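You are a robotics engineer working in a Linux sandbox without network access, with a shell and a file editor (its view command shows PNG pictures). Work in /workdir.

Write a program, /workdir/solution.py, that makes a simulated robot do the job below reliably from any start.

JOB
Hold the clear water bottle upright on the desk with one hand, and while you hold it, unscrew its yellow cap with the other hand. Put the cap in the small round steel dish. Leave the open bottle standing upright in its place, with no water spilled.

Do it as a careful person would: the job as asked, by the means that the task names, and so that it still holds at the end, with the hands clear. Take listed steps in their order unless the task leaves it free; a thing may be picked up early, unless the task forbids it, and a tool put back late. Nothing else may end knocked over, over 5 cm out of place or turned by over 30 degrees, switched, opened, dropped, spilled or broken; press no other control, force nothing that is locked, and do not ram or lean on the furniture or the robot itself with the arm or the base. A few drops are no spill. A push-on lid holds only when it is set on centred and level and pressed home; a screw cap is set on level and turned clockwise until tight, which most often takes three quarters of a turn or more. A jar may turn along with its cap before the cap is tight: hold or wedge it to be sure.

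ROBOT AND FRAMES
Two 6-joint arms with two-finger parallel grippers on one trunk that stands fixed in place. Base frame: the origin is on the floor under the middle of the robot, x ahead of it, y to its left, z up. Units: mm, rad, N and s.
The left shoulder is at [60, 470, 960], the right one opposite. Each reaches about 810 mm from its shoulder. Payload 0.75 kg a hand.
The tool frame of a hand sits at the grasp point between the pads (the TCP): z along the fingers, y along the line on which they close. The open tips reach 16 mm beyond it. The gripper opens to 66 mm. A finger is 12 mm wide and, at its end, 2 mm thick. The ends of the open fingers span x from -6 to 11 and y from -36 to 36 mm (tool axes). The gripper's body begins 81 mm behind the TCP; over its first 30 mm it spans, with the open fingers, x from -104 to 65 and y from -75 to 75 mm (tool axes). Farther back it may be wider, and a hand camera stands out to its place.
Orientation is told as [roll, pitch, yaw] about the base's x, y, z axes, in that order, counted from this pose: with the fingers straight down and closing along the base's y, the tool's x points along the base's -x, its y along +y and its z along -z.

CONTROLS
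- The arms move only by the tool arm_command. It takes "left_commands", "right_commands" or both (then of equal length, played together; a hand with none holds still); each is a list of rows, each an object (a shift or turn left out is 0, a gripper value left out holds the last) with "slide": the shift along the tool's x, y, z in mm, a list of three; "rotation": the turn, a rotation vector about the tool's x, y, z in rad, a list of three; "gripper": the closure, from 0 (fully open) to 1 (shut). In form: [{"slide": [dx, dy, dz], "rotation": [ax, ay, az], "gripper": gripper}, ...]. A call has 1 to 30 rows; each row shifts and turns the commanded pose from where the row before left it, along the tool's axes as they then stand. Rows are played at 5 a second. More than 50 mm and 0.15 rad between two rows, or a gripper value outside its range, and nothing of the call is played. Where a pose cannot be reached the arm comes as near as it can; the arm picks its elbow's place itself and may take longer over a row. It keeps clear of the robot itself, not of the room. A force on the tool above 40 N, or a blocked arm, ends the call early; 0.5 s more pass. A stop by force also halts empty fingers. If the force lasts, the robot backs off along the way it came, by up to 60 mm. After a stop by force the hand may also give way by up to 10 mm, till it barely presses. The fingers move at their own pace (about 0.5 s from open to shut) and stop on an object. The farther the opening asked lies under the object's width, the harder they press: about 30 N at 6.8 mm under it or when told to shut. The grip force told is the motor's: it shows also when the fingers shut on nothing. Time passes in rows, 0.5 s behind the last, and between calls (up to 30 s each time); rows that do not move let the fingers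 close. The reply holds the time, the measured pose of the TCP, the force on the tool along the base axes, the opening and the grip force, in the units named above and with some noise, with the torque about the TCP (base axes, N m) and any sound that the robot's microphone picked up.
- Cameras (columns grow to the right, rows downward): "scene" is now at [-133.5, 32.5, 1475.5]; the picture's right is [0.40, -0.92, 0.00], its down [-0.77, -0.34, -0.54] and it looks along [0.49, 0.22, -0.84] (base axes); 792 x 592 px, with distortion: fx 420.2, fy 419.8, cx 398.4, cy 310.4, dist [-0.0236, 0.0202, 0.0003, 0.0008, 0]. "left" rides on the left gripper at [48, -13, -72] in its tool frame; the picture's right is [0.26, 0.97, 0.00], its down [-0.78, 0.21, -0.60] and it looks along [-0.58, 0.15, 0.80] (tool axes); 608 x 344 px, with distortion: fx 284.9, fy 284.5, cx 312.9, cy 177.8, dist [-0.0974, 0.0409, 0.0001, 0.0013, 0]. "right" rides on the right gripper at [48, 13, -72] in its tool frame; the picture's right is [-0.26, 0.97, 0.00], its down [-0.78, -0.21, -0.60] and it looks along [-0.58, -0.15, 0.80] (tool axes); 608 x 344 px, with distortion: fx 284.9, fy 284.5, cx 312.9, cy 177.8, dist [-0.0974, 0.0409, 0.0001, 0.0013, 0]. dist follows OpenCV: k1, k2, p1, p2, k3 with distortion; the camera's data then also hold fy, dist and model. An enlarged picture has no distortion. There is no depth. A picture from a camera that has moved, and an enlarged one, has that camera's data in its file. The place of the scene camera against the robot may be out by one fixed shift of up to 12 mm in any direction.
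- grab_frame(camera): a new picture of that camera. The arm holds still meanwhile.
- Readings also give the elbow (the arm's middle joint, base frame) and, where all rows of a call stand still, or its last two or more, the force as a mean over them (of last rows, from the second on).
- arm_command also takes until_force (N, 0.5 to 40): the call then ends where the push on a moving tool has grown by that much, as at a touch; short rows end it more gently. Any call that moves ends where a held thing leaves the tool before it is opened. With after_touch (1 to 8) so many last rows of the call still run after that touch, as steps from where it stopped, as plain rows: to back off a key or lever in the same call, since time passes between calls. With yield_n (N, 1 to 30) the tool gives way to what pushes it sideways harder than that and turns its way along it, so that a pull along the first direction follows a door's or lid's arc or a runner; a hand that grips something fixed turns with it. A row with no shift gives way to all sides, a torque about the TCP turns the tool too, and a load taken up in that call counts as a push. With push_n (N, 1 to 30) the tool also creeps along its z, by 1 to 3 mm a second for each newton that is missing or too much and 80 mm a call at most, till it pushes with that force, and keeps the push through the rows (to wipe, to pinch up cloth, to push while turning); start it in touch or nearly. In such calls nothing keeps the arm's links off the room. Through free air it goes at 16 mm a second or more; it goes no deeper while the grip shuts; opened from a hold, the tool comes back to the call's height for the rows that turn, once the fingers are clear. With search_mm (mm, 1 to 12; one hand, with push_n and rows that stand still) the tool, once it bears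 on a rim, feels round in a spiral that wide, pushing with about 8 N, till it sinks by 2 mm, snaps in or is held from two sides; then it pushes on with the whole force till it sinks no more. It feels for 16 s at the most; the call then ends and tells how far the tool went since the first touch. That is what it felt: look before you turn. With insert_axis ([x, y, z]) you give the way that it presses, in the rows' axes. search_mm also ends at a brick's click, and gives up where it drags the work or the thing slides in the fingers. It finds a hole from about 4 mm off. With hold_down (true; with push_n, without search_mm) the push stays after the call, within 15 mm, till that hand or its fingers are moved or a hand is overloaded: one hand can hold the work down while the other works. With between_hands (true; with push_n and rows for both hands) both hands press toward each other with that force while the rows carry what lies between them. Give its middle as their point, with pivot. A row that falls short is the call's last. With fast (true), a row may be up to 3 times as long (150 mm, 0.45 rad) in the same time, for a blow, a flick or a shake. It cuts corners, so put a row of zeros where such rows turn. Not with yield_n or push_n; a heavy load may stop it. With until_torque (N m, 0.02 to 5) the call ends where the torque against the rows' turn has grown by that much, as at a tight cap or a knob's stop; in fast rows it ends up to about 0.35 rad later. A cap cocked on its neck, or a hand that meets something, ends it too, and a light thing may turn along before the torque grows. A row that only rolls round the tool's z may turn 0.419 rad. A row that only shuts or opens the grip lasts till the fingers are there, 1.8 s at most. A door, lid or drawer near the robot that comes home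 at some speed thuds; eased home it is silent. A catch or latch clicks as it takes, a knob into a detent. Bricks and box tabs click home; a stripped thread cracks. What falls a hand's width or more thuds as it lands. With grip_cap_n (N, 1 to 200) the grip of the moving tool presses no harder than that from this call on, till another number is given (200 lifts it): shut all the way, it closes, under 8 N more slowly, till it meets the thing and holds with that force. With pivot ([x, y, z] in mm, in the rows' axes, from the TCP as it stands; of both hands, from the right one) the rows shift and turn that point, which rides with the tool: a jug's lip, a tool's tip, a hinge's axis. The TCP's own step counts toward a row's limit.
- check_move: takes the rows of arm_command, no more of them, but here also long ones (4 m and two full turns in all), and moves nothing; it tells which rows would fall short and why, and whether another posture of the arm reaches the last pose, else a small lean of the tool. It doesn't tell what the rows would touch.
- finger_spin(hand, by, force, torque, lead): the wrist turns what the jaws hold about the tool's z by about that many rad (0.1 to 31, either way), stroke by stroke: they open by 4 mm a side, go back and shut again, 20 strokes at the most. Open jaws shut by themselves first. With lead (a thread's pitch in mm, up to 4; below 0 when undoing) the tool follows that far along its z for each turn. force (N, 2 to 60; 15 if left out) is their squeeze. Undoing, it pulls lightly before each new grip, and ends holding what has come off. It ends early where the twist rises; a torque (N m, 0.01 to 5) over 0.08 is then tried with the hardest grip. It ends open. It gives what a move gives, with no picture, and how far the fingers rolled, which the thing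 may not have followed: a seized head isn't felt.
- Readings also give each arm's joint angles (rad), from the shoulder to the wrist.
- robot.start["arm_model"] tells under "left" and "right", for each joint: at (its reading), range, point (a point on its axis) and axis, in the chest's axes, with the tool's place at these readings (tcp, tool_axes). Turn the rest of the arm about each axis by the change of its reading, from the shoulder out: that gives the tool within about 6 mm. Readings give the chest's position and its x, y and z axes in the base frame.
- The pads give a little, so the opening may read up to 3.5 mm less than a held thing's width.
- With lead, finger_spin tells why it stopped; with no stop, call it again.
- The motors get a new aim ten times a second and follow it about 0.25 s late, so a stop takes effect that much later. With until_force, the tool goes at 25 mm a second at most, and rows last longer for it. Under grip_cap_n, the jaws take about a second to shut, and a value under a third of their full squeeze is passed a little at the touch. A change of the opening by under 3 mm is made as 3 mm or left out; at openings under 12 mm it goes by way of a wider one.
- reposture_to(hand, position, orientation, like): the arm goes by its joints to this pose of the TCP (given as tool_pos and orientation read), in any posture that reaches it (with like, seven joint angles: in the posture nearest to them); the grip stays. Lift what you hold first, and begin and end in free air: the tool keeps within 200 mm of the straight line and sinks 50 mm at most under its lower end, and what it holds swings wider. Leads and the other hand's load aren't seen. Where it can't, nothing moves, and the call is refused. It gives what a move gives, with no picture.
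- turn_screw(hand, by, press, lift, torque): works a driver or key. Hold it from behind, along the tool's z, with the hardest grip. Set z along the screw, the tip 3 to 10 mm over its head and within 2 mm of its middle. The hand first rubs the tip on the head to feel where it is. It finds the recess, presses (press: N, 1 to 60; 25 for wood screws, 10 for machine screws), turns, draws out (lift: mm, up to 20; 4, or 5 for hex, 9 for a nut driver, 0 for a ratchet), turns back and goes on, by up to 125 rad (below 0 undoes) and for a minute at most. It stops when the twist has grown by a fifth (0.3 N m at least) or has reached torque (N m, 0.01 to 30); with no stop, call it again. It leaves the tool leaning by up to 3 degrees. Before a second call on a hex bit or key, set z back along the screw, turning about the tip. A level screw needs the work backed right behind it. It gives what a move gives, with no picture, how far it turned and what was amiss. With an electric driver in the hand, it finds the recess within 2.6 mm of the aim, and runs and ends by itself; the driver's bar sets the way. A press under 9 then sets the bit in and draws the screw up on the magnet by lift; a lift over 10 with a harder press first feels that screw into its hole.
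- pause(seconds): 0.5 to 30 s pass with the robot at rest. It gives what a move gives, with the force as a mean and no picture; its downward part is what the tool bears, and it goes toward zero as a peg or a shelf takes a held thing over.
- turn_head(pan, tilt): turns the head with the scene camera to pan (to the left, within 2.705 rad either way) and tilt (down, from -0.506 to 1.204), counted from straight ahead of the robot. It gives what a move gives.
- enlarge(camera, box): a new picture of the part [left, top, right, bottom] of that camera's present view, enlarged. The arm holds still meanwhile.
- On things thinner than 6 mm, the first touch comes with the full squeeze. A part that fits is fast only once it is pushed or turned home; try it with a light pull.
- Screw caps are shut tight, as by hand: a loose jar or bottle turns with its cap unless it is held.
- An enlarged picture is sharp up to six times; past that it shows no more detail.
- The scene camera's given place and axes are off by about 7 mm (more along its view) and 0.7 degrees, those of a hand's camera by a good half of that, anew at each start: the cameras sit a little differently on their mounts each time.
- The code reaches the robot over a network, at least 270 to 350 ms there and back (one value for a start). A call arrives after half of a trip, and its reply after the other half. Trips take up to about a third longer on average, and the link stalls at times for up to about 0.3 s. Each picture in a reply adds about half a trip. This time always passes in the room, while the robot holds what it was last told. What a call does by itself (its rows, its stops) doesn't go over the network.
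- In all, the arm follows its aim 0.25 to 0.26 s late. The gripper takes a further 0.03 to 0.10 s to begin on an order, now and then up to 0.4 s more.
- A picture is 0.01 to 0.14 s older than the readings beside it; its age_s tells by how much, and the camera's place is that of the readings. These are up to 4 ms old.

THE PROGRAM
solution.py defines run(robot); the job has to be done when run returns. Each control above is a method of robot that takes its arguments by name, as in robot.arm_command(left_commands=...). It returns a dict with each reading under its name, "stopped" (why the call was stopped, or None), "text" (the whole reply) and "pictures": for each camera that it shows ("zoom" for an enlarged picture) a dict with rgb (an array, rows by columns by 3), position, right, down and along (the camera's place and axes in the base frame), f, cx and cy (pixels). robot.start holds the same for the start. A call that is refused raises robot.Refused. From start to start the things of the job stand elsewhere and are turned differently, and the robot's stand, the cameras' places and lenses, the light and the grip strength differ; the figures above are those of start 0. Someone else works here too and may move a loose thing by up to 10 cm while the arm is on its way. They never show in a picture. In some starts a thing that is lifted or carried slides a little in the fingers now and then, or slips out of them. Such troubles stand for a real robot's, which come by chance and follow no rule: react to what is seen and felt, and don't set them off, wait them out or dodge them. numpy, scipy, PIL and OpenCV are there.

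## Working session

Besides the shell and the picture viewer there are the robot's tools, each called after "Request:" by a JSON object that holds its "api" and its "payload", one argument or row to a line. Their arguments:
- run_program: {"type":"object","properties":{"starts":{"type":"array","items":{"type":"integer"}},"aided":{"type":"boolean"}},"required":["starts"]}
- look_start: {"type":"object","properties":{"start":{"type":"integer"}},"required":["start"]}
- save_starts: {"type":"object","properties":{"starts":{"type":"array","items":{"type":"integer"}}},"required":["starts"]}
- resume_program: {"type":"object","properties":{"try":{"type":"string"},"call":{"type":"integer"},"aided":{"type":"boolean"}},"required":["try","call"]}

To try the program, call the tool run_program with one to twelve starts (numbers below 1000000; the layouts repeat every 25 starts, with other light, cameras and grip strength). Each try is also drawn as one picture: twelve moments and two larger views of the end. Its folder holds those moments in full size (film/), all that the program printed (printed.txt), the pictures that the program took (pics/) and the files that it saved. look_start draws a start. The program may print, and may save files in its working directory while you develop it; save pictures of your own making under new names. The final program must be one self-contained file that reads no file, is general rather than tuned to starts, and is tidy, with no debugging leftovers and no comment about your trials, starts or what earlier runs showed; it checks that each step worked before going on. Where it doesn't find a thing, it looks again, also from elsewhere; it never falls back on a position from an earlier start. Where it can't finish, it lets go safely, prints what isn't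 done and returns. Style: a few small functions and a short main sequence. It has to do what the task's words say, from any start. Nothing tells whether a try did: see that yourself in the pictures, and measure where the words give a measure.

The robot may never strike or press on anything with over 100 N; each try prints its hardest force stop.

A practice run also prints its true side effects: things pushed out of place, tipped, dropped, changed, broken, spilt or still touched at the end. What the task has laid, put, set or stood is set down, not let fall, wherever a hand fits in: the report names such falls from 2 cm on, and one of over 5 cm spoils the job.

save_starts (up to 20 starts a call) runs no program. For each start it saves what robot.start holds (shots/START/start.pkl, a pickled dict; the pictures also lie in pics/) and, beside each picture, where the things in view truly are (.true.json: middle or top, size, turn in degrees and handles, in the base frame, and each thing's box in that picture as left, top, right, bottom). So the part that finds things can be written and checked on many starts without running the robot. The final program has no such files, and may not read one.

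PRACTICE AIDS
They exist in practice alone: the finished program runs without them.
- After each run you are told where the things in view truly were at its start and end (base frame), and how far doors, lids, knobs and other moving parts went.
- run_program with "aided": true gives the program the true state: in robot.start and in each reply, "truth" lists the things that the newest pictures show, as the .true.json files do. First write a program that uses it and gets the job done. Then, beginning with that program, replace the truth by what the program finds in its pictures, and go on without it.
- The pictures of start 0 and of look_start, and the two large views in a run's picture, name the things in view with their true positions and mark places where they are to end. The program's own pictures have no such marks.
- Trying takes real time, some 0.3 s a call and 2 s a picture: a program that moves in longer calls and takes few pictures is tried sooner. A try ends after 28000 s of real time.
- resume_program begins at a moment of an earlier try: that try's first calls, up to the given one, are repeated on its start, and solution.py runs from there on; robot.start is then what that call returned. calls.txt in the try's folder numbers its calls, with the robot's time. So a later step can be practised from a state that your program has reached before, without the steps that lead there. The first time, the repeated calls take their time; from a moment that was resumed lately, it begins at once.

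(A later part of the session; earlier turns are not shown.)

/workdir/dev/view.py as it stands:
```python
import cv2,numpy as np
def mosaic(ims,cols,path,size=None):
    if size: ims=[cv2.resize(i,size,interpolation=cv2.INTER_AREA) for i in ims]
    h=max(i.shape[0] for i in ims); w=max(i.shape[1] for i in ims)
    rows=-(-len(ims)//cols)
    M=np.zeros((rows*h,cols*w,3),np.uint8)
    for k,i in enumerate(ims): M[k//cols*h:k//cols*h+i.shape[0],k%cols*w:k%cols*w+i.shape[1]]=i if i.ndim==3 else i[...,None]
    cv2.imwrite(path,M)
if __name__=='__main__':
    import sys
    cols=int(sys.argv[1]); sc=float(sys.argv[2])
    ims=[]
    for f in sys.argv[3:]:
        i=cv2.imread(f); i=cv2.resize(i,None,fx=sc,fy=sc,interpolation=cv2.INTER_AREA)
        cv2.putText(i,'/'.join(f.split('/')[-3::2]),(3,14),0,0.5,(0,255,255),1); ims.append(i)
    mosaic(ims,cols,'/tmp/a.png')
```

View /tmp/a.png

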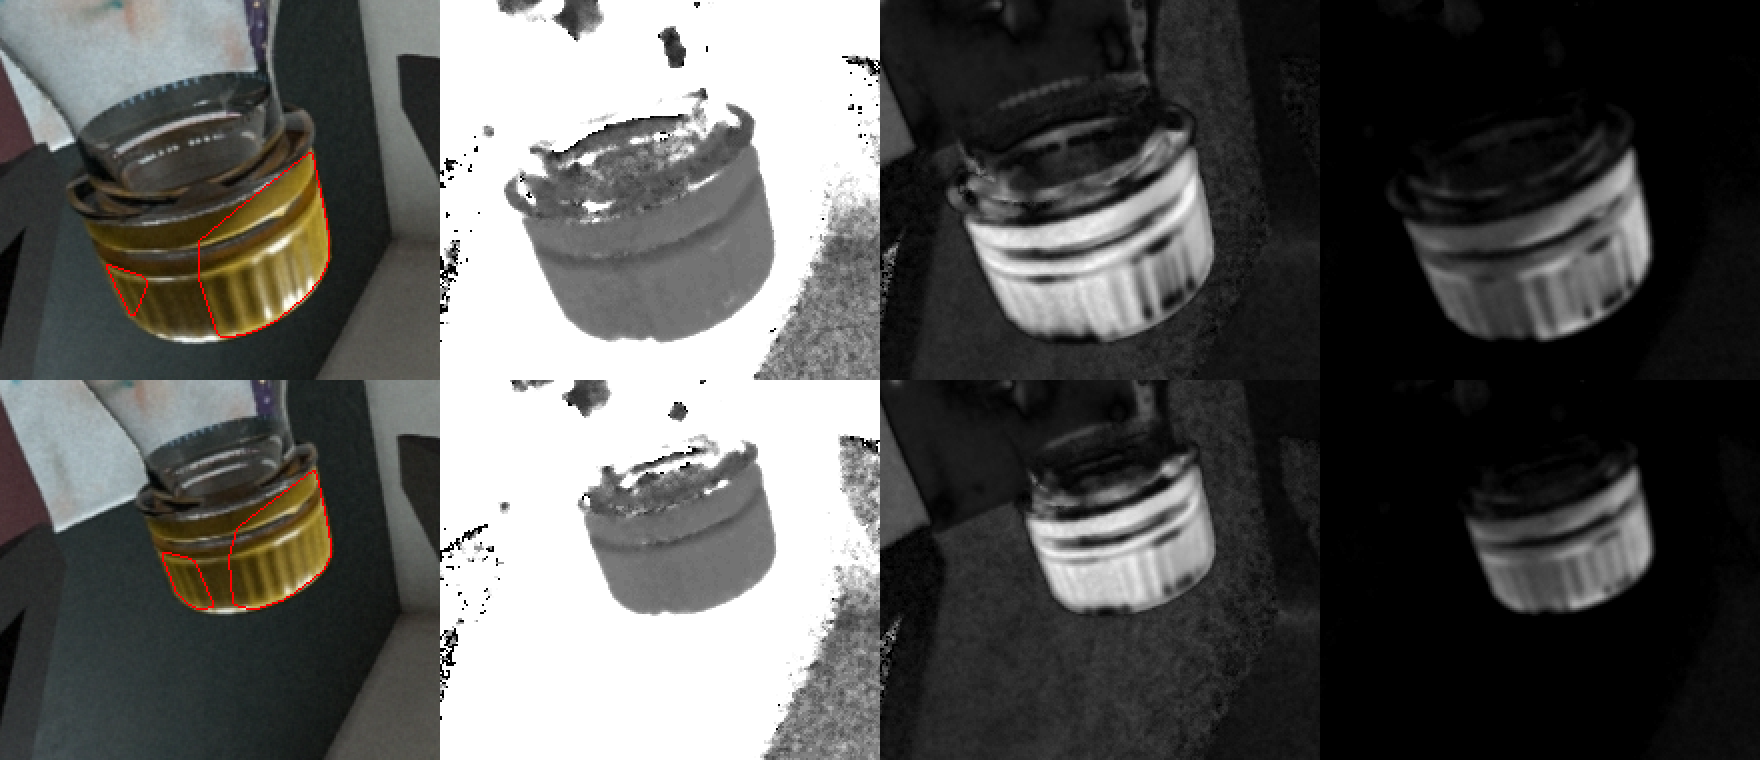

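```bash
cd /workdir && ls runs/*/log.pkl; cat runs/012_start5/printed.txt | cut -c1-220 | sed -n 1,110p
```

```text
runs/004_start8/log.pkl
runs/005_start8/log.pkl
runs/006_start8/log.pkl
runs/007_start8/log.pkl
runs/008_start8/log.pkl
runs/011_start6/log.pkl
runs/012_start2/log.pkl
runs/012_start5/log.pkl
runs/012_start6/log.pkl
start w[429, 93, 856] y100 t0 l[429, 93, 960] y100 t0 s[480, -130, 760] y-90 t0
   match_edges -> ([-0.2  0.4 -4.1], 0.74)  [0.5s]
   match_edges -> ([ 0.2  0.7 -0.9], 0.62)  [0.4s]
#1 t=2 l move [ 394.2  278.3 1090. ] rot(z=-0,t=1) err [-0.3  0.3  5.8] lag [[3, -2], [30, -8], [10, -4]] s[0 1 0] F[-14.0, 8.1, -12.2] Tz -0.01 w66.0
#2 t=4 l swing [ 290.  400. 1130.] rot(z=-17,t=0) err [ 5.2 -2.5 -4.4] lag [[3, -5], [26, -8], [10, -7]] s[1 0 1] F[11.9, -4.5, 8.3] Tz 0.02 w66.0
#3 t=5 r move [ 277.5  -76.4 1090. ] rot(z=0,t=1) err [-0.4 -0.7 10.5] lag [[2, -2], [30, -12], [3, -4]] s[0 1 0] F[-11.1, -18.7, -12.8] Tz -0.07 w66.0
#4 t=7 r swing [ 290. -400. 1130.] rot(z=17,t=0) err [ 3.2  2.4 -5.5] lag [[7, -2], [27, -12], [3, -4]] s[0 0 1] F[10.4, 3.9, 9.6] Tz 0.01 w66.0
#6 PIC scene w[429, 93, 856] y100 t0 l[429, 93, 960] y100 t0
   match_edges -> ([ 473.3 -137.3  758.7], 0.76)  [0.3s]
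   find_dish -> [ 478.7 -138.6  752. ]  [0.3s]
#8 PIC scene w[429, 93, 856] y100 t0 l[429, 93, 960] y100 t0
   spot_cap -> Cap([422.  85. 966.], ax[33.8  6.6], 1.97)  [0.1s]
#9 t=15 l swing [ 279.8  236.3 1076. ] rot(z=-47,t=81) err [ 1.9 -0.7 -5.2] lag [[4, -5], [14, -8], [10, -5]] s[0 0 1] F[9.6, -8.7, 4.1] Tz -0.01 w66.0
#10 t=18 l move [308.5 205.8 956. ] rot(z=-47,t=83) err [-1.9 -1.1  1.6] lag [[1, -5], [14, -11], [13, -5]] s[0 1 0] F[-5.8, 9.5, 7.6] Tz -0.08 w66.0
#11 PIC left w[429, 93, 856] y100 t0 l[429, 93, 960] y100 t0 s[480, -130, 760] y-90 t0
   find_cap -> Cap([432.3  86.1 964.7], ax[1.4 1.7], 0.28)  [0.0s]
#12 t=20 l move [372.2 148.1 954.7] rot(z=-46,t=83) err [ 2.3  1.8 -1.4] lag [[1, 0], [14, 0], [14, -5]] s[1 1 0] F[-8.5, 9.9, 3.2] Tz -0.05 w66.0
#13 PIC left w[429, 93, 856] y100 t0 l[429, 93, 960] y100 t0 s[480, -130, 760] y-90 t0
   find_cap -> Cap([431.6  87.4 965.6], ax[2.1 2.9], 0.16)  [0.0s]
#14 t=22 l move [402.6 117.3 955.6] rot(z=-46,t=83) err [-0.   0.3  1.8] lag [[1, 0], [14, -1], [16, -5]] s[0 1 0] F[-7.7, 10.1, 3.5] Tz -0.14 w66.0
#15 PIC left w[429, 93, 856] y100 t0 l[429, 93, 960] y100 t0 s[480, -130, 760] y-90 t0
   find_cap -> Cap([430.5  87.8 966.2], ax[-0.1  3.8], 0.18)  [0.0s]
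#16 t=25 l move [425.7  92.8 956.2] rot(z=-46,t=83) err [-0.  -1.4 -0.8] lag [[0, 0], [14, 5], [13, -5]] s[0 1 0] F[-8.6, 11.5, 3.1] Tz -0.08 w66.0
#17 PIC left w[429, 93, 856] y100 t0 l[429, 93, 960] y100 t0 s[480, -130, 760] y-90 t0
   find_cap -> Cap([432.1  87.4 967.7], ax[-0.5  5.5], 0.15)  [0.0s]
#18 t=27 l move [448.   71.  957.7] rot(z=-45,t=83) err [-0.7  0.  -0.1] lag [[0, 0], [14, 3], [15, -5]] s[1 1 0] F[-10.1, 9.3, 3.1] Tz 0.09 w66.0
#19 PIC left w[429, 93, 856] y100 t0 l[429, 93, 960] y100 t0 s[480, -130, 760] y-90 t0
   find_cap -> None  [0.0s]
   close_in -> None  [0.2s]
#20 t=30 l move [ 447.3   71.1 1090. ] rot(z=-45,t=83) err [  0.6  -0.7 -13.2] lag [[0, -1], [32, 3], [22, -5]] s[1 0 0] F[-0.9, 1.3, -9.9] Tz 0.0 w66.0
#21 t=33 l swing [ 290.  400. 1130.] rot(z=-17,t=0) err [ 2.2 -1.6 -9.6] lag [[0, -4], [21, 3], [16, -5]] s[1 0 0] F[0.2, -1.7, -9.8] Tz 0.02 w66.0
#23 PIC scene w[429, 93, 856] y100 t0 l[429, 93, 960] y100 t0
   spot_cap -> Cap([421.4  84.2 966. ], ax[34.   6.3], 2.25)  [0.1s]
#24 t=38 l swing [ 279.5  235.7 1076. ] rot(z=-47,t=81) err [ 2.4 -0.5 -5.3] lag [[2, -4], [15, 3], [16, -7]] s[0 0 1] F[8.9, -8.5, 4.6] Tz 0.03 w66.0
#25 t=41 l move [308.1 205.2 956. ] rot(z=-47,t=83) err [-1.1 -2.1  6.9] lag [[-2, -4], [15, -6], [15, -7]] s[0 1 0] F[-6.7, 9.9, 7.0] Tz -0.12 w66.0
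#26 t=42 l move [308.1 205.2 956. ] rot(z=-47,t=83) err [-0.6  1.6 -3.2] lag [[2, 2], [15, -7], [15, -2]] s[1 1 1] F[1.3, -4.1, 10.3] Tz 0.12 w66.0
#27 PIC left w[429, 93, 856] y100 t0 l[429, 93, 960] y100 t0 s[480, -130, 760] y-90 t0
   find_cap -> Cap([429.9  88.6 963.8], ax[2.3 2.7], 0.23)  [0.0s]
#28 t=45 l move [369.8 150.6 953.8] rot(z=-46,t=83) err [-0.8 -1.7  0.4] lag [[2, -4], [15, -4], [13, -2]] s[1 1 0] F[-9.5, 9.4, 3.6] Tz -0.07 w66.0
#29 PIC left w[429, 93, 856] y100 t0 l[429, 93, 960] y100 t0 s[480, -130, 760] y-90 t0
   find_cap -> Cap([431.1  87.7 965.3], ax[1.9 2.6], 0.21)  [0.0s]
#30 t=48 l move [402.  117.6 955.3] rot(z=-46,t=83) err [ 1.1  2.1 -1. ] lag [[2, -1], [15, -1], [17, -2]] s[1 1 0] F[-9.9, 9.5, 3.1] Tz 0.05 w66.0
#31 PIC left w[429, 93, 856] y100 t0 l[429, 93, 960] y100 t0 s[480, -130, 760] y-90 t0
   find_cap -> Cap([430.9  87.6 966.7], ax[-0.9  5. ], 0.18)  [0.0s]
#32 t=50 l move [426.1  92.6 956.7] rot(z=-45,t=83) err [ 0.4 -1.3  1.7] lag [[4, -1], [15, 2], [13, -2]] s[0 1 0] F[-9.5, 11.9, 3.5] Tz -0.07 w66.0
#33 PIC left w[429, 93, 856] y100 t0 l[429, 93, 960] y100 t0 s[480, -130, 760] y-90 t0
   find_cap -> Cap([432.   87.1 967.6], ax[0.1 4.3], 0.22)  [0.0s]
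#34 t=52 l move [447.9  70.7 957.6] rot(z=-45,t=83) err [ 0.7  1.1 -1.8] lag [[4, -1], [15, 4], [14, -2]] s[1 1 0] F[-9.1, 10.7, 2.1] Tz -0.06 w66.0
#35 t=53 l move [447.9  70.7 957.6] rot(z=-45,t=83) err [-0.5 -1.4 -1.6] lag [[5, -1], [20, 4], [11, -2]] s[0 0 0] F[-6.5, 6.9, -2.8] Tz 0.12 w66.0
#36 t=54 l move [447.9  70.7 957.6] rot(z=-45,t=83) err [ 0.3 -0.3 -2. ] lag [[5, -2], [26, 4], [11, -3]] s[1 0 1] F[7.2, -8.7, -2.3] Tz 0.08 w66.0
#37 t=55 l move [447.9  70.7 957.6] rot(z=-45,t=83) err [-0.1  0.  -2.9] lag [[5, -1], [31, 4], [11, -3]] s[1 0 1] F[7.0, -7.7, -6.0] Tz -0.02 w66.0
#38 t=57 l move [447.9  70.7 957.6] rot(z=-45,t=83) err [ 1.3  1.3 -3.2] lag [[5, -1], [38, 4], [12, -3]] s[1 0 0] F[-1.6, 3.7, -10.6] Tz -0.08 w66.0
#39 t=58 l move [447.9  70.7 957.6] rot(z=-45,t=83) err [-1.7 -2.2  1.1] lag [[1, -1], [39, 4], [11, -3]] s[0 0 0] F[-0.8, 2.1, -9.4] Tz -0.07 w66.0
#40 t=59 l move [447.9  70.7 957.6] rot(z=-45,t=83) err [0.7 0.6 0.3] lag [[1, -1], [39, 4], [11, -3]] s[1 1 1] F[2.8, -2.2, 3.6] Tz -0.08 w66.0
#41 PIC left w[429, 93, 856] y100 t0 l[429, 93, 960] y100 t0 s[480, -130, 760] y-90 t0
   find_cap -> Cap([437.5  81.  973.2], ax[2.5 3.3], 0.48)  [0.0s]
   close_in -> [437.5  81.  973.2]  [0.2s]
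   plan_strokes -> (0.75, 0.65)  [0.0s]
#42 t=61 l move [453.5  64.7 938.2] rot(z=-45,t=83) err [-1.   1.1 -1.2] lag [[3, -1], [39, 2], [17, -3]] s[0 1 0] F[-9.2, 10.1, 5.6] Tz 0.03 w66.0
#43 t=64 l move [453.5  64.7 872.2] rot(z=-45,t=83) err [-0.5 -2.1  0.7] lag [[-2, -2], [39, 3], [13, -3]] s[0 1 0] F[-8.4, 8.1, 7.5] Tz 0.07 w66.0
#44 left grip (0,) {'force': 20} -> w=49.5 F=17.9 at [454.1  63.1 873.8]
   hold_bottle -> (left, right, [437.5  81.  973.2])  [0.6s]
   plan_strokes -> (0.75, 0.65)  [0.0s]
#45 t=71 r move [ 439.4   25.9 1071.8] rot(z=93,t=43) err [  7.1   2.4 -15.5] lag [[7, -1], [27, 0], [25, -4]] s[1 1 0] F[-21.7, -20.0, -10.1] Tz -0.13 w66.0
#46 t=73 r move [ 439.7   36.8 1020.8] rot(z=93,t=43) err [  2.8   2.5 -15.2] lag [[7, -1], [54, 0], [25, -5]] s[1 0 1] F[23.7, 22.3, 5.6] Tz 0.19 w66.0
#47 PIC right w[429, 92, 857] y100 t1 l[429, 91, 960] y100 t1 s[480, -130, 760] y-90 t0
   find_cap -> Cap([428.7  91.5 962.8], ax[1.9 2.1], 0.28)  [0.0s]
   plan_strokes -> (0.75, 0.60)  [0.0s]
   plan_strokes -> (0.75, 0.60)  [0.0s]
#48 right grip (56,) {} -> w=56.1 F=0.1 at [ 442.    39.2 1004.6]
#49 t=77 r move [428.7  91.5 980.8] rot(z=91,t=43) err [4.3 4.6 3.2] lag [[7, -4], [54, 6], [18, -5]] s[1 1 0] F[-13.8, -18.9, -3.3] Tz 0.24 w56.1
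#50 t=78 r move [428.7  91.5 980.8] rot(z=91,t=43) err [-1.4 -1.4 -4.4] lag [[7, -1], [55, 6], [18, 0]] s[1 0 1] F[24.7, 26.1, 3.5] Tz 0.19 w56.1
#51 t=79 r move [428.7  91.5 961. ] rot(z=91,t=43) err [ 0.6  1.2 -0.9] lag [[7, 1], [55, 6], [18, 3]] s[1 1 1] F[3.2, 3.3, 5.7] Tz 0.14 w56.1
#52 PIC right w[429, 91, 857] y100 t1 l[430, 90, 960] y100 t1 s[480, -130, 760] y-90 t0
   find_cap -> Cap([430.   92.6 964.2], ax[ 1.7 -0.6], 0.22)  [0.0s]
#53 t=83 r move [429.9  92.6 962.4] rot(z=22,t=42) err [ 2.8 -0.5  5. ] lag [[7, -5], [55, -2], [25, 3]] s[1 1 0] F[-12.8, -31.1, -2.0] Tz 0.52 w55.2
#54 t=84 r move [429.9  92.6 962.4] rot(z=22,t=42) err [ 1.9 -2.4  3.5] lag [[7, -11], [52, -2], [25, -5]] s[1 0 1] F[14.1, 23.1, 0.9] Tz 0.26 w55.5
#55 t=85 r move [429.9  92.6 962.4] rot(z=22,t=42) err [ 3.5 -0.1  4.4] lag [[7, -15], [52, 3], [3, -5]] s[1 1 0] F[-13.0, -32.1, -1.6] Tz 0.62 w54.9
#56 t=87 r move [429.9  92.6 962.4] rot(z=22,t=42) err [ 1.2 -3.   2.6] lag [[7, -15], [46, 3], [3, -3]] s[1 0 1] F[15.9, 24.5, 5.5] Tz 0.05 w55.2
#57 t=88 r move [429.9  92.6 962.4] rot(z=22,t=42) err [ 1.3 -2.5  2.8] lag [[7, -15], [46, -4], [7, -3]] s[1 1 0] F[-7.6, -30.9, 1.9] Tz 0.59 w54.9
#58 t=89 r move [429.9  92.6 962.4] rot(z=22,t=42) err [ 1.4 -1.9  3. ] lag [[7, -15], [46, -13], [15, -3]] s[1 1 0] F[-7.4, -29.2, 4.8] Tz 0.53 w54.6
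#59 t=90 r move [429.9  92.6 962.4] rot(z=22,t=42) err [ 2.6 -1.1  3. ] lag [[7, -15], [46, -15], [12, -3]] s[1 1 0] F[0.6, -14.6, 8.3] Tz 0.55 w54.6
#60 t=92 r move [429.9  92.6 962.4] rot(z=22,t=42) err [-0.2 -3.6  2. ] lag [[7, -15], [35, -15], [12, 7]] s[1 0 1] F[17.8, 21.9, 7.6] Tz -0.01 w54.9
#61 PIC right w[431, 93, 857] y101 t1 l[433, 94, 960] y101 t1 s[480, -130, 760] y-90 t0
   find_cap -> Cap([435.5  92.5 967.3], ax[0.6 2.8], 0.42)  [0.0s]
#62 t=93 r move [435.5  92.4 965.5] rot(z=22,t=41) err [-1.7  1.6  4.5] lag [[7, -15], [35, -15], [27, 7]] s[1 1 0] F[-8.4, -33.5, 5.5] Tz 0.85 w54.0
#63 t=95 r move [435.5  92.4 965.5] rot(z=22,t=41) err [ -4.5   3.4 -13.4] lag [[7, -15], [35, -8], [27, 7]] s[1 1 1] F[8.6, 10.1, 14.5] Tz 0.17 w54.6
#64 t=96 r move [435.5  92.4 965.5] rot(z=22,t=41) err [-1.7  1.2 -7. ] lag [[3, -15], [37, -8], [40, 7]] s[0 0 0] F[-9.1, -17.1, -10.1] Tz 0.39 w55.5
#65 t=97 r move [435.5  92.4 965.5] rot(z=22,t=41) err [ 1.6  1.9 -2.7] lag [[1, -15], [37, -3], [40, 7]] s[0 1 0] F[-17.4, -33.1, -5.0] Tz 0.35 w55.2
#66 t=98 r move [435.5  92.4 965.5] rot(z=22,t=41) err [ 0.   0.3 -3.2] lag [[1, -15], [48, -3], [40, -2]] s[1 0 1] F[15.8, 27.6, 5.5] Tz 0.13 w55.2
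#67 t=100 r move [435.5  92.4 965.5] rot(z=22,t=41) err [1.2 1.2 3. ] lag [[1, -15], [43, -3], [40, -2]] s[1 0 0] F[-1.7, -10.5, -10.2] Tz 0.6 w54.9
#68 t=101 r move [435.5  92.4 965.5] rot(z=22,t=41) err [-1.8 -2.2  3.3] lag [[1, -12], [35, -3], [40, 5]] s[1 0 1] F[14.9, 26.1, 7.9] Tz 0.09 w55.2
#69 t=102 r move [435.5  92.4 965.5] rot(z=22,t=41) err [2.  0.9 5.2] lag [[-1, -12], [35, -9], [39, 5]] s[0 1 0] F[-14.8, -30.9, -1.8] Tz 0.29 w55.2
#70 PIC right w[434, 96, 857] y101 t2 l[437, 99, 961] y101 t2 s[480, -130, 760] y-90 t0
   find_cap -> Cap([440.   97.4 967.8], ax[1.9 4.7], 0.45)  [0.0s]
#71 t=104 r move [440.   97.2 966. ] rot(z=22,t=40) err [-2.7 -5.2  3.8] lag [[-1, -12], [35, -15], [40, 5]] s[0 1 0] F[-12.4, -28.4, -1.5] Tz 0.48 w55.5
#72 t=105 r move [440.   97.2 966. ] rot(z=22,t=40) err [-1.2 -6.   2.4] lag [[-3, -12], [35, -6], [15, 5]] s[0 1 0] F[-13.3, -28.9, 1.3] Tz 0.49 w55.2
#73 t=106 r move [440.   97.2 966. ] rot(z=22,t=40) err [-3.1 -9.2  0.7] lag [[-3, -14], [33, -6], [15, 2]] s[1 0 1] F[13.8, 23.7, 7.2] Tz 0.02 w55.2
#74 t=108 r move [440.   97.2 966. ] rot(z=22,t=40) err [-3.3 -9.4  0.6] lag [[-3, -15], [31, -6], [15, 4]] s[1 0 1] F[13.7, 24.1, 7.4] Tz 0.11 w55.2
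#75 t=109 r move [440.   97.2 966. ] rot(z=22,t=40) err [-4.  -8.6  1.9] lag [[-3, -15], [31, -8], [13, 4]] s[1 1 0] F[5.1, 3.6, 12.5] Tz 0.26 w54.9
#76 t=110 r move [440.   97.2 966. ] rot(z=22,t=40) err [-5.5 -9.1 -8.4] lag [[-3, -15], [31, -9], [15, 15]] s[1 1 1] F[-7.7, -25.1, 0.8] Tz 0.44 w55.2
#77 t=112 r move [440.   97.2 966. ] rot(z=22,t=40) err [-6.2 -9.7 -8.2] lag [[-2, -15], [39, -9], [37, 15]] s[0 0 0] F[15.8, 31.5, 3.3] Tz 0.07 w55.5
#78 t=113 r move [440.   97.2 966. ] rot(z=22,t=40) err [-3.4 -7.5  7.1] lag [[-2, -15], [42, -9], [17, 15]] s[0 0 0] F[3.1, 6.3, -0.9] Tz -0.03 w55.8
#79 PIC right w[431, 94, 857] y100 t1 l[433, 94, 960] y100 t1 s[480, -130, 760] y-90 t0
   find_cap -> Cap([436.   92.5 966.9], ax[-0.3  2. ], 0.46)  [0.0s]
#80 t=115 r move [436.   92.5 965.1] rot(z=22,t=43) err [ 1.1 -1.1  9.2] lag [[-2, -15], [33, -9], [17, 4]] s[1 0 1] F[17.2, 26.3, 7.6] Tz -0.16 w55.5
#81 t=116 r move [436.   92.5 965.1] rot(z=22,t=43) err [ 0.7 -1.4  8.9] lag [[-2, -15], [33, -13], [17, -13]] s[1 1 1] F[12.9, 17.8, 19.3] Tz 0.0 w55.5
#82 t=117 r move [436.   92.5 965.1] rot(z=22,t=43) err [ 0.3 -1.7  8.4] lag [[-2, -15], [33, -15], [17, -23]] s[1 1 1] F[8.9, 10.5, 20.6] Tz 0.02 w55.5
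#83 t=118 r move [436.   92.5 965.1] rot(z=22,t=43) err [ 0.1 -1.6  8. ] lag [[-2, -15], [33, -15], [17, -16]] s[1 1 1] F[11.9, 16.3, 27.0] Tz -0.05 w55.5
#84 t=120 r move [436.   92.5 965.1] rot(z=22,t=43) err [2.  0.6 8.3] lag [[-2, -15], [33, -15], [-4, -16]] s[1 1 0] F[-8.2, -28.3, 11.5] Tz 0.34 w54.6
```

```bash
cd /workdir && python3 dev/view.py 5 0.6 runs/012_start6/pics/*_right.png runs/012_start6/pics/*_left.png runs/012_start5/pics/0[5-9]*_right.png; cat /tmp/t1.py /tmp/t2.py
```

```text
import sys,pickle,json,numpy as np,time
sys.path.insert(0,'dev')
import main as M
exec(open('dev/common.py').read()); exec(open('dev/vis.py').read())
class R: pass
me=M.match_edges; sc=[0]
def me2(*a):
    r=me(*a); sc[0]=r[1]; return r
M.match_edges=me2
for s in range(40):
    st=pickle.load(open(f'shots/{s}/start.pkl','rb')); r=R(); r.start=st
    T={t['name']:t for t in json.load(open(f'shots/{s}/pics/000_scene.true.json'))['things']}
    t=time.time(); line=f'{s:2d}'
    for h in ('left','right'):
        H=M.Hand(r,h); 
        import io,contextlib
        with contextlib.redirect_stdout(io.StringIO()): E=Eye(r,h)
        line+=f' {(H.camera_shift-(E.cam["position"]-E.given)).round(1)} {sc[0]:.2f}'
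    t=time.time()
    p=st['pictures']['scene']; d=M.find_dish(p); t1=time.time()-t
    line+=f' dish {sc[0]:.2f} '+(str((d[:2]-T['steel screw dish']['centre'][:2]).round()) if d is not None and 'steel screw dish' in T else f'{d} {"steel screw dish" in T}')
    t=time.time(); c=M.spot_bottle(p)
    line+=' cap '+(f"{(c.place[:2]-T['lid']['centre'][:2]).round()} {c.misfit:.2f}" if c is not None and 'lid' in T else f"{c} {'box' in T.get('lid',{})}")
    print(line,f'{t1:.1f} {time.time()-t:.1f}')
import sys,pickle,json,numpy as np,time
sys.path.insert(0,'dev')
import main as M
np.set_printoptions(precision=0,suppress=True)
class R: pass
r=R(); r.start=pickle.load(open('shots/0/start.pkl','rb')); L=M.Hand(r,'left'); Rr=M.Hand(r,'right')
f=lambda rot: '-' if rot is None else f'(h={np.degrees(np.arctan2(-rot[0,1],rot[1,1])):.0f},t={np.degrees(np.arcsin(-rot[2,0])):.0f})'
for s in range(25):
    T={}
    for c in ('scene','left','right'):
      for ss in (s,s+25):
        if ss<40: T.update({t['name']:t for t in json.load(open(f'shots/{ss}/pics/000_{c}.true.json'))['things']})
    top=np.r_[T['lid']['centre'][:2],966]; dish=np.r_[T.get('steel screw dish',{'centre':[530,-130]})['centre'][:2],752.]
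    dl,dr=M.apart(top,L.shoulder),M.apart(top,Rr.shoulder)
    H,Tn=(L,Rr) if dr<max(dl,685) and dl>465 else (Rr,L)
    hold=M.plan_hold(H,top); line=f'{s:2d} {top[:2]} {dish[:2]} dl{dl:.0f} dr{dr:.0f} {Tn.name} {tuple(hold)} {np.round(M.plan_strokes(Tn,top),2).tolist()}'
    ob=M.bottle_balls(top)
    if Tn is Rr:
        rot=M.frame(H.heading_to(top),hold.tilt); ob=np.r_[ob,H.balls(top-hold.drop*M.UP+hold.depth*rot[:,2],rot)]
    t=time.time(); c,rot=M.best_frame(Rr,dish+12*M.UP,ob); line+=f' dish {c:.2f} {f(rot)} {time.time()-t:.2f}s'
    if Tn is L or dr>660:
        ob=np.r_[M.bottle_balls(top),[(*dish,42)]]
        spots=M.grid(min(top[0],dish[0])+np.array([0,35]),np.arange(-120,121,30),[760.]); t=time.time()
        res=[[M.best_frame(h,p,ob) for h in (L,Rr)] for p in spots]; i=np.argmin([a[0]+b[0] for a,b in res])
        line+=f' spot {spots[i]} {res[i][0][0]:.2f}{f(res[i][0][1])} {res[i][1][0]:.2f}{f(res[i][1][1])} {time.time()-t:.1f}s'
    print(line)
```

View /tmp/a.png

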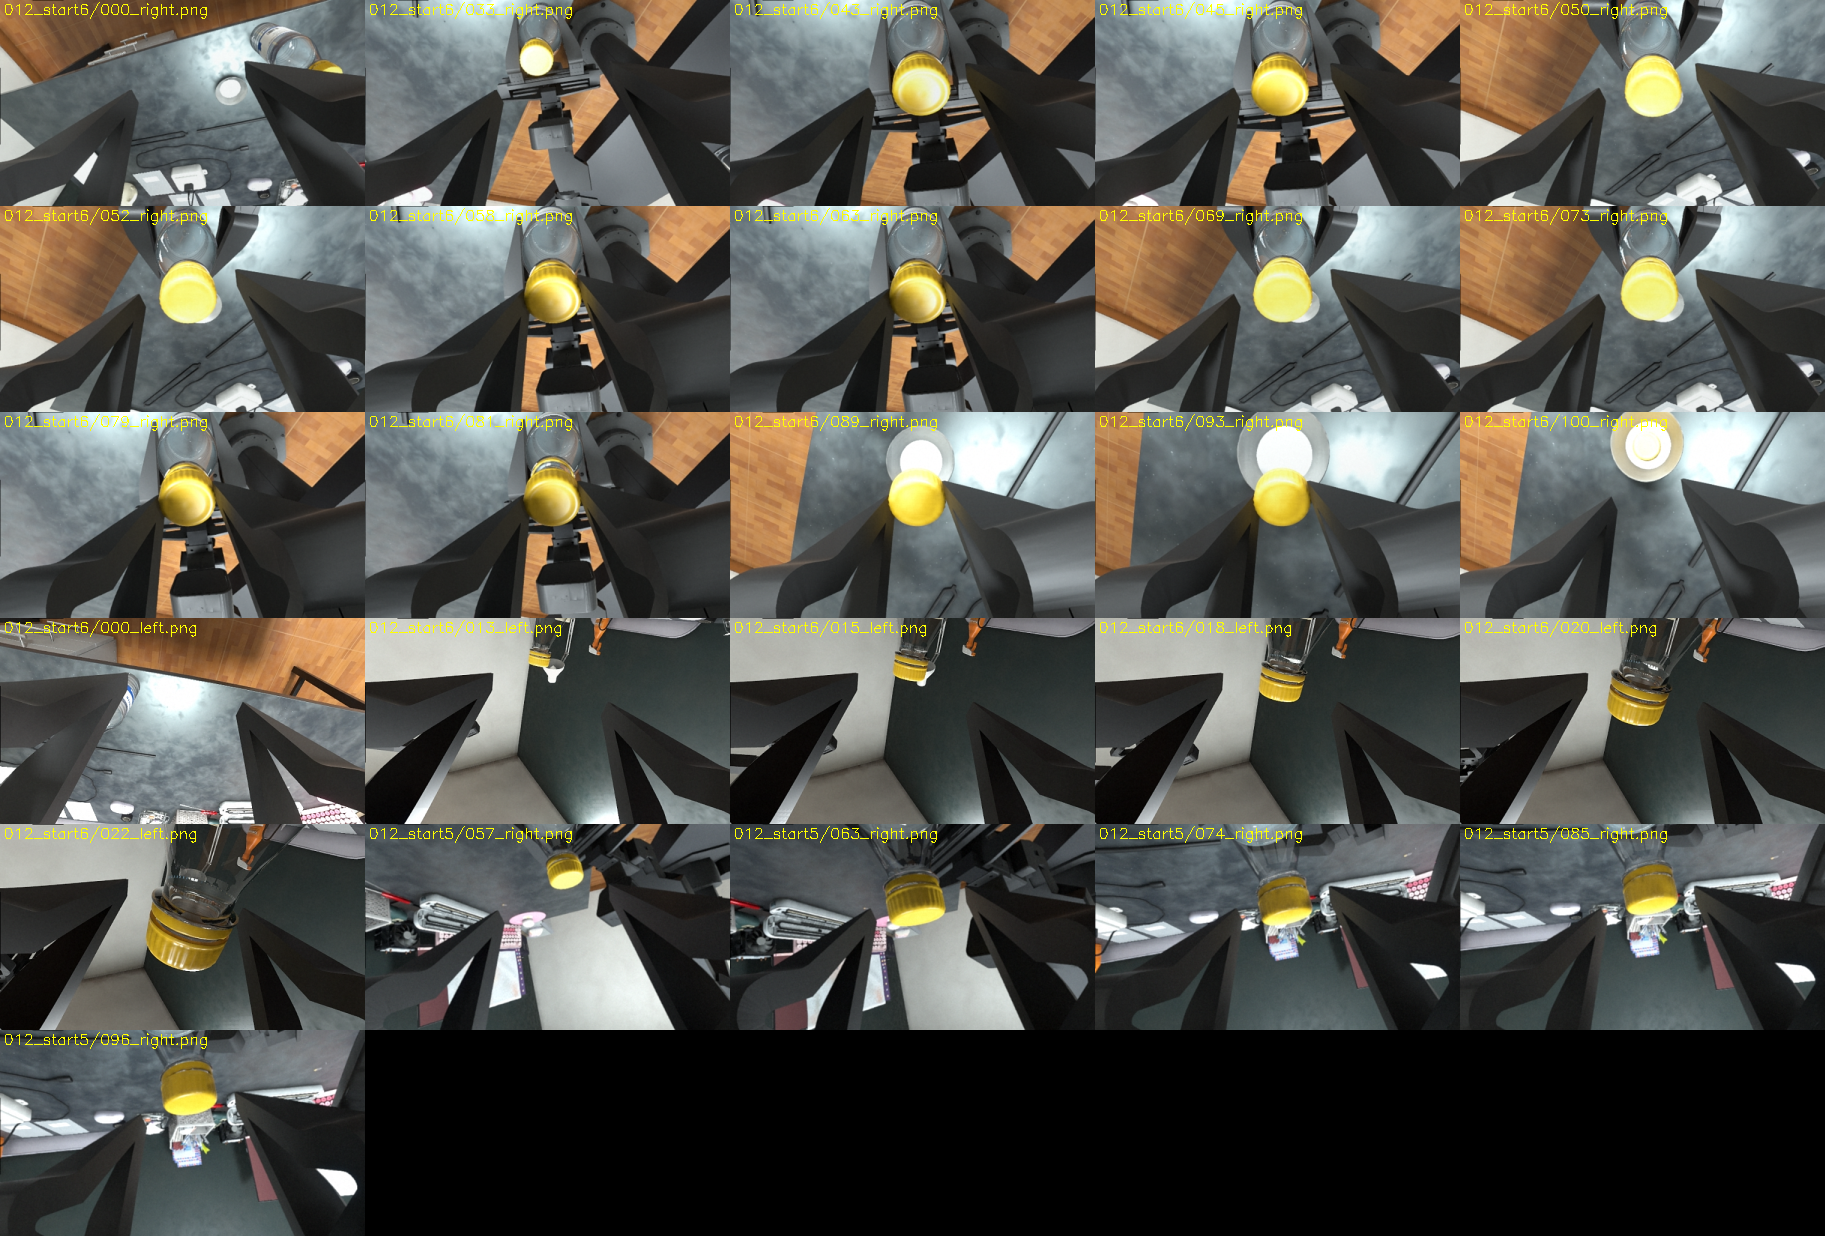

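```bash
cd /workdir && cat > /tmp/t4.py <<'EOF'
import sys,pickle,cv2,numpy as np,json
sys.path.insert(0,'dev')
from view import mosaic
def mask(rgb):
    rgb = cv2.GaussianBlur(rgb, (0, 0), .8)
    hue, saturation, value = cv2.split(cv2.cvtColor(rgb, cv2.COLOR_RGB2HSV))
    y = rgb[..., :2].min(2).astype(int) - rgb[..., 2]
    return hue,(saturation > 70) & (y > np.clip(.37*value,14,45))
ims=[]
for s in range(40):
    st=pickle.load(open(f'shots/{s}/start.pkl','rb'))
    line=f'{s:2d} '
    for c in ('scene','left','right'):
        p=st['pictures'][c]; h,m=mask(p['rgb'])
        T={t['name']:t for t in json.load(open(f'shots/{s}/pics/000_{c}.true.json'))['things']}
        capm=np.zeros(m.shape,bool)
        if 'lid' in T and 'box' in T['lid']:
            l,t,r,b=[int(v) for v in T['lid']['box']]; capm[max(t-3,0):b+4,max(l-3,0):r+4]=True
        ch=h[m&capm&(h>15)&(h<45)]; fl=h[m&~capm&(h>5)&(h<45)]
        line+=f'| {c[0]} cap {np.percentile(ch,[5,50,95]).astype(int) if len(ch)>30 else "-"} floor {np.percentile(fl,[50,95,99]).astype(int) if len(fl)>300 else "-"} n19={int((fl>=19).sum())} '
        if (fl>=19).sum()>900:
            im=p['rgb'][...,::-1].copy(); im[m&(h>=19)&(h<=36)]=(255,0,255); ims.append(cv2.resize(im,(480,300)))
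    print(line)
mosaic(ims[:16],4,'/tmp/a.png')
EOF
python3 /tmp/t4.py
```

```text
 0 | s cap [22 25 29] floor [14 15 15] n19=200 | l cap [23 25 28] floor [15 16 32] n19=183 | r cap - floor [14 15 28] n19=56 
 1 | s cap [22 25 30] floor [14 15 15] n19=114 | l cap - floor [15 15 16] n19=0 | r cap - floor [13 14 15] n19=0 
 2 | s cap [29 32 37] floor [19 20 40] n19=2295 | l cap - floor [15 16 16] n19=0 | r cap - floor - n19=0 
 3 | s cap [22 26 30] floor [15 16 33] n19=127 | l cap - floor [15 16 16] n19=0 | r cap [23 25 34] floor [15 16 17] n19=5 
 4 | s cap [25 28 30] floor [16 17 37] n19=137 | l cap - floor [15 32 35] n19=437 | r cap [22 29 29] floor [13 15 16] n19=0 
 5 | s cap [23 28 30] floor [14 15 16] n19=148 | l cap [24 30 30] floor [15 16 16] n19=18 | r cap - floor - n19=0 
 6 | s cap [19 24 26] floor [13 30 32] n19=149 | l cap - floor [14 15 15] n19=0 | r cap [21 22 30] floor [14 15 15] n19=7 
 7 | s cap [19 21 22] floor - n19=141 | l cap - floor [14 15 15] n19=0 | r cap - floor [13 15 21] n19=18 
 8 | s cap [23 25 28] floor [15 16 33] n19=88 | l cap [23 25 29] floor [15 15 16] n19=17 | r cap [24 32 34] floor - n19=34 
 9 | s cap [23 26 30] floor [15 16 16] n19=90 | l cap [21 23 27] floor [14 15 15] n19=44 | r cap - floor [14 14 16] n19=0 
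10 | s cap [25 29 32] floor [17 17 18] n19=58 | l cap [24 27 31] floor [16 17 17] n19=0 | r cap - floor [15 16 16] n19=0 
11 | s cap [21 27 30] floor [14 14 31] n19=110 | l cap - floor [16 16 16] n19=0 | r cap - floor - n19=0 
12 | s cap [23 24 30] floor [15 33 35] n19=123 | l cap - floor [15 16 16] n19=0 | r cap - floor [14 15 16] n19=0 
13 | s cap [22 25 28] floor [14 32 34] n19=155 | l cap [22 25 29] floor [14 15 32] n19=208 | r cap - floor - n19=0 
14 | s cap [21 23 24] floor [14 15 15] n19=1 | l cap [20 21 29] floor [14 15 15] n19=1 | r cap [21 23 30] floor [14 15 15] n19=2 
15 | s cap [21 26 28] floor [15 33 35] n19=133 | l cap - floor [14 15 15] n19=0 | r cap - floor [14 15 15] n19=0 
16 | s cap [23 27 32] floor [15 16 32] n19=201 | l cap [24 27 33] floor [15 16 16] n19=26 | r cap [19 23 27] floor [13 14 16] n19=24 
17 | s cap [22 24 30] floor [14 15 15] n19=1 | l cap - floor [13 14 14] n19=0 | r cap - floor [14 15 16] n19=30 
18 | s cap [21 24 25] floor - n19=0 | l cap - floor [14 15 15] n19=0 | r cap [22 30 30] floor - n19=2 
19 | s cap [22 25 27] floor [15 32 35] n19=122 | l cap [23 26 29] floor [14 15 32] n19=210 | r cap - floor [13 14 14] n19=0 
20 | s cap [22 24 30] floor [15 16 16] n19=94 | l cap - floor [15 16 16] n19=0 | r cap [22 24 27] floor [15 15 15] n19=0 
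21 | s cap [22 25 29] floor [15 15 16] n19=85 | l cap - floor [14 15 15] n19=0 | r cap - floor - n19=0 
22 | s cap [24 24 28] floor [15 16 16] n19=66 | l cap [21 22 30] floor [14 15 15] n19=0 | r cap [20 21 27] floor [13 14 14] n19=4 
23 | s cap [22 25 27] floor [14 15 16] n19=109 | l cap [23 25 30] floor [15 16 16] n19=6 | r cap - floor [13 16 17] n19=7 
24 | s cap [23 27 31] floor [14 34 37] n19=150 | l cap - floor [15 15 15] n19=0 | r cap - floor - n19=0 
25 | s cap [21 24 27] floor [13 14 15] n19=126 | l cap - floor - n19=179 | r cap [22 26 30] floor [14 15 15] n19=6 
26 | s cap [24 26 29] floor [14 16 16] n19=101 | l cap - floor [15 16 16] n19=0 | r cap [21 22 26] floor [14 15 15] n19=4 
27 | s cap [22 25 30] floor [14 15 16] n19=147 | l cap [24 26 31] floor [15 16 16] n19=0 | r cap - floor - n19=0 
28 | s cap [22 24 30] floor [14 15 33] n19=150 | l cap [21 22 30] floor [15 16 16] n19=3 | r cap [22 28 30] floor [14 15 15] n19=0 
29 | s cap [22 26 30] floor [15 35 37] n19=236 | l cap - floor [14 15 15] n19=3 | r cap - floor [14 14 15] n19=0 
30 | s cap [21 23 30] floor [14 15 15] n19=101 | l cap [22 25 31] floor [15 16 16] n19=0 | r cap - floor [14 15 16] n19=0 
31 | s cap [20 25 28] floor [14 15 15] n19=69 | l cap - floor [14 15 15] n19=0 | r cap [20 21 25] floor [14 14 15] n19=0 
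32 | s cap [20 25 30] floor [14 15 15] n19=6 | l cap - floor [15 15 16] n19=0 | r cap - floor [14 15 16] n19=0 
33 | s cap [24 26 28] floor [16 38 40] n19=105 | l cap - floor [15 16 16] n19=0 | r cap [21 22 26] floor - n19=51 
34 | s cap [20 25 29] floor [14 15 15] n19=98 | l cap - floor [14 15 15] n19=0 | r cap - floor [14 15 16] n19=0 
35 | s cap [22 25 29] floor [13 34 37] n19=111 | l cap - floor [15 15 15] n19=9 | r cap [21 22 26] floor [14 15 15] n19=0 
36 | s cap [20 25 29] floor [13 14 14] n19=0 | l cap [20 22 29] floor [14 15 15] n19=0 | r cap [17 20 23] floor [12 12 13] n19=0 
37 | s cap [23 25 27] floor [15 34 37] n19=103 | l cap - floor [14 15 15] n19=0 | r cap - floor [14 15 15] n19=0 
38 | s cap [20 23 25] floor [13 14 30] n19=212 | l cap - floor [15 16 33] n19=247 | r cap - floor - n19=0 
39 | s cap [21 25 31] floor [14 15 16] n19=98 | l cap - floor [15 16 16] n19=0 | r cap - floor [13 13 14] n19=0 
```

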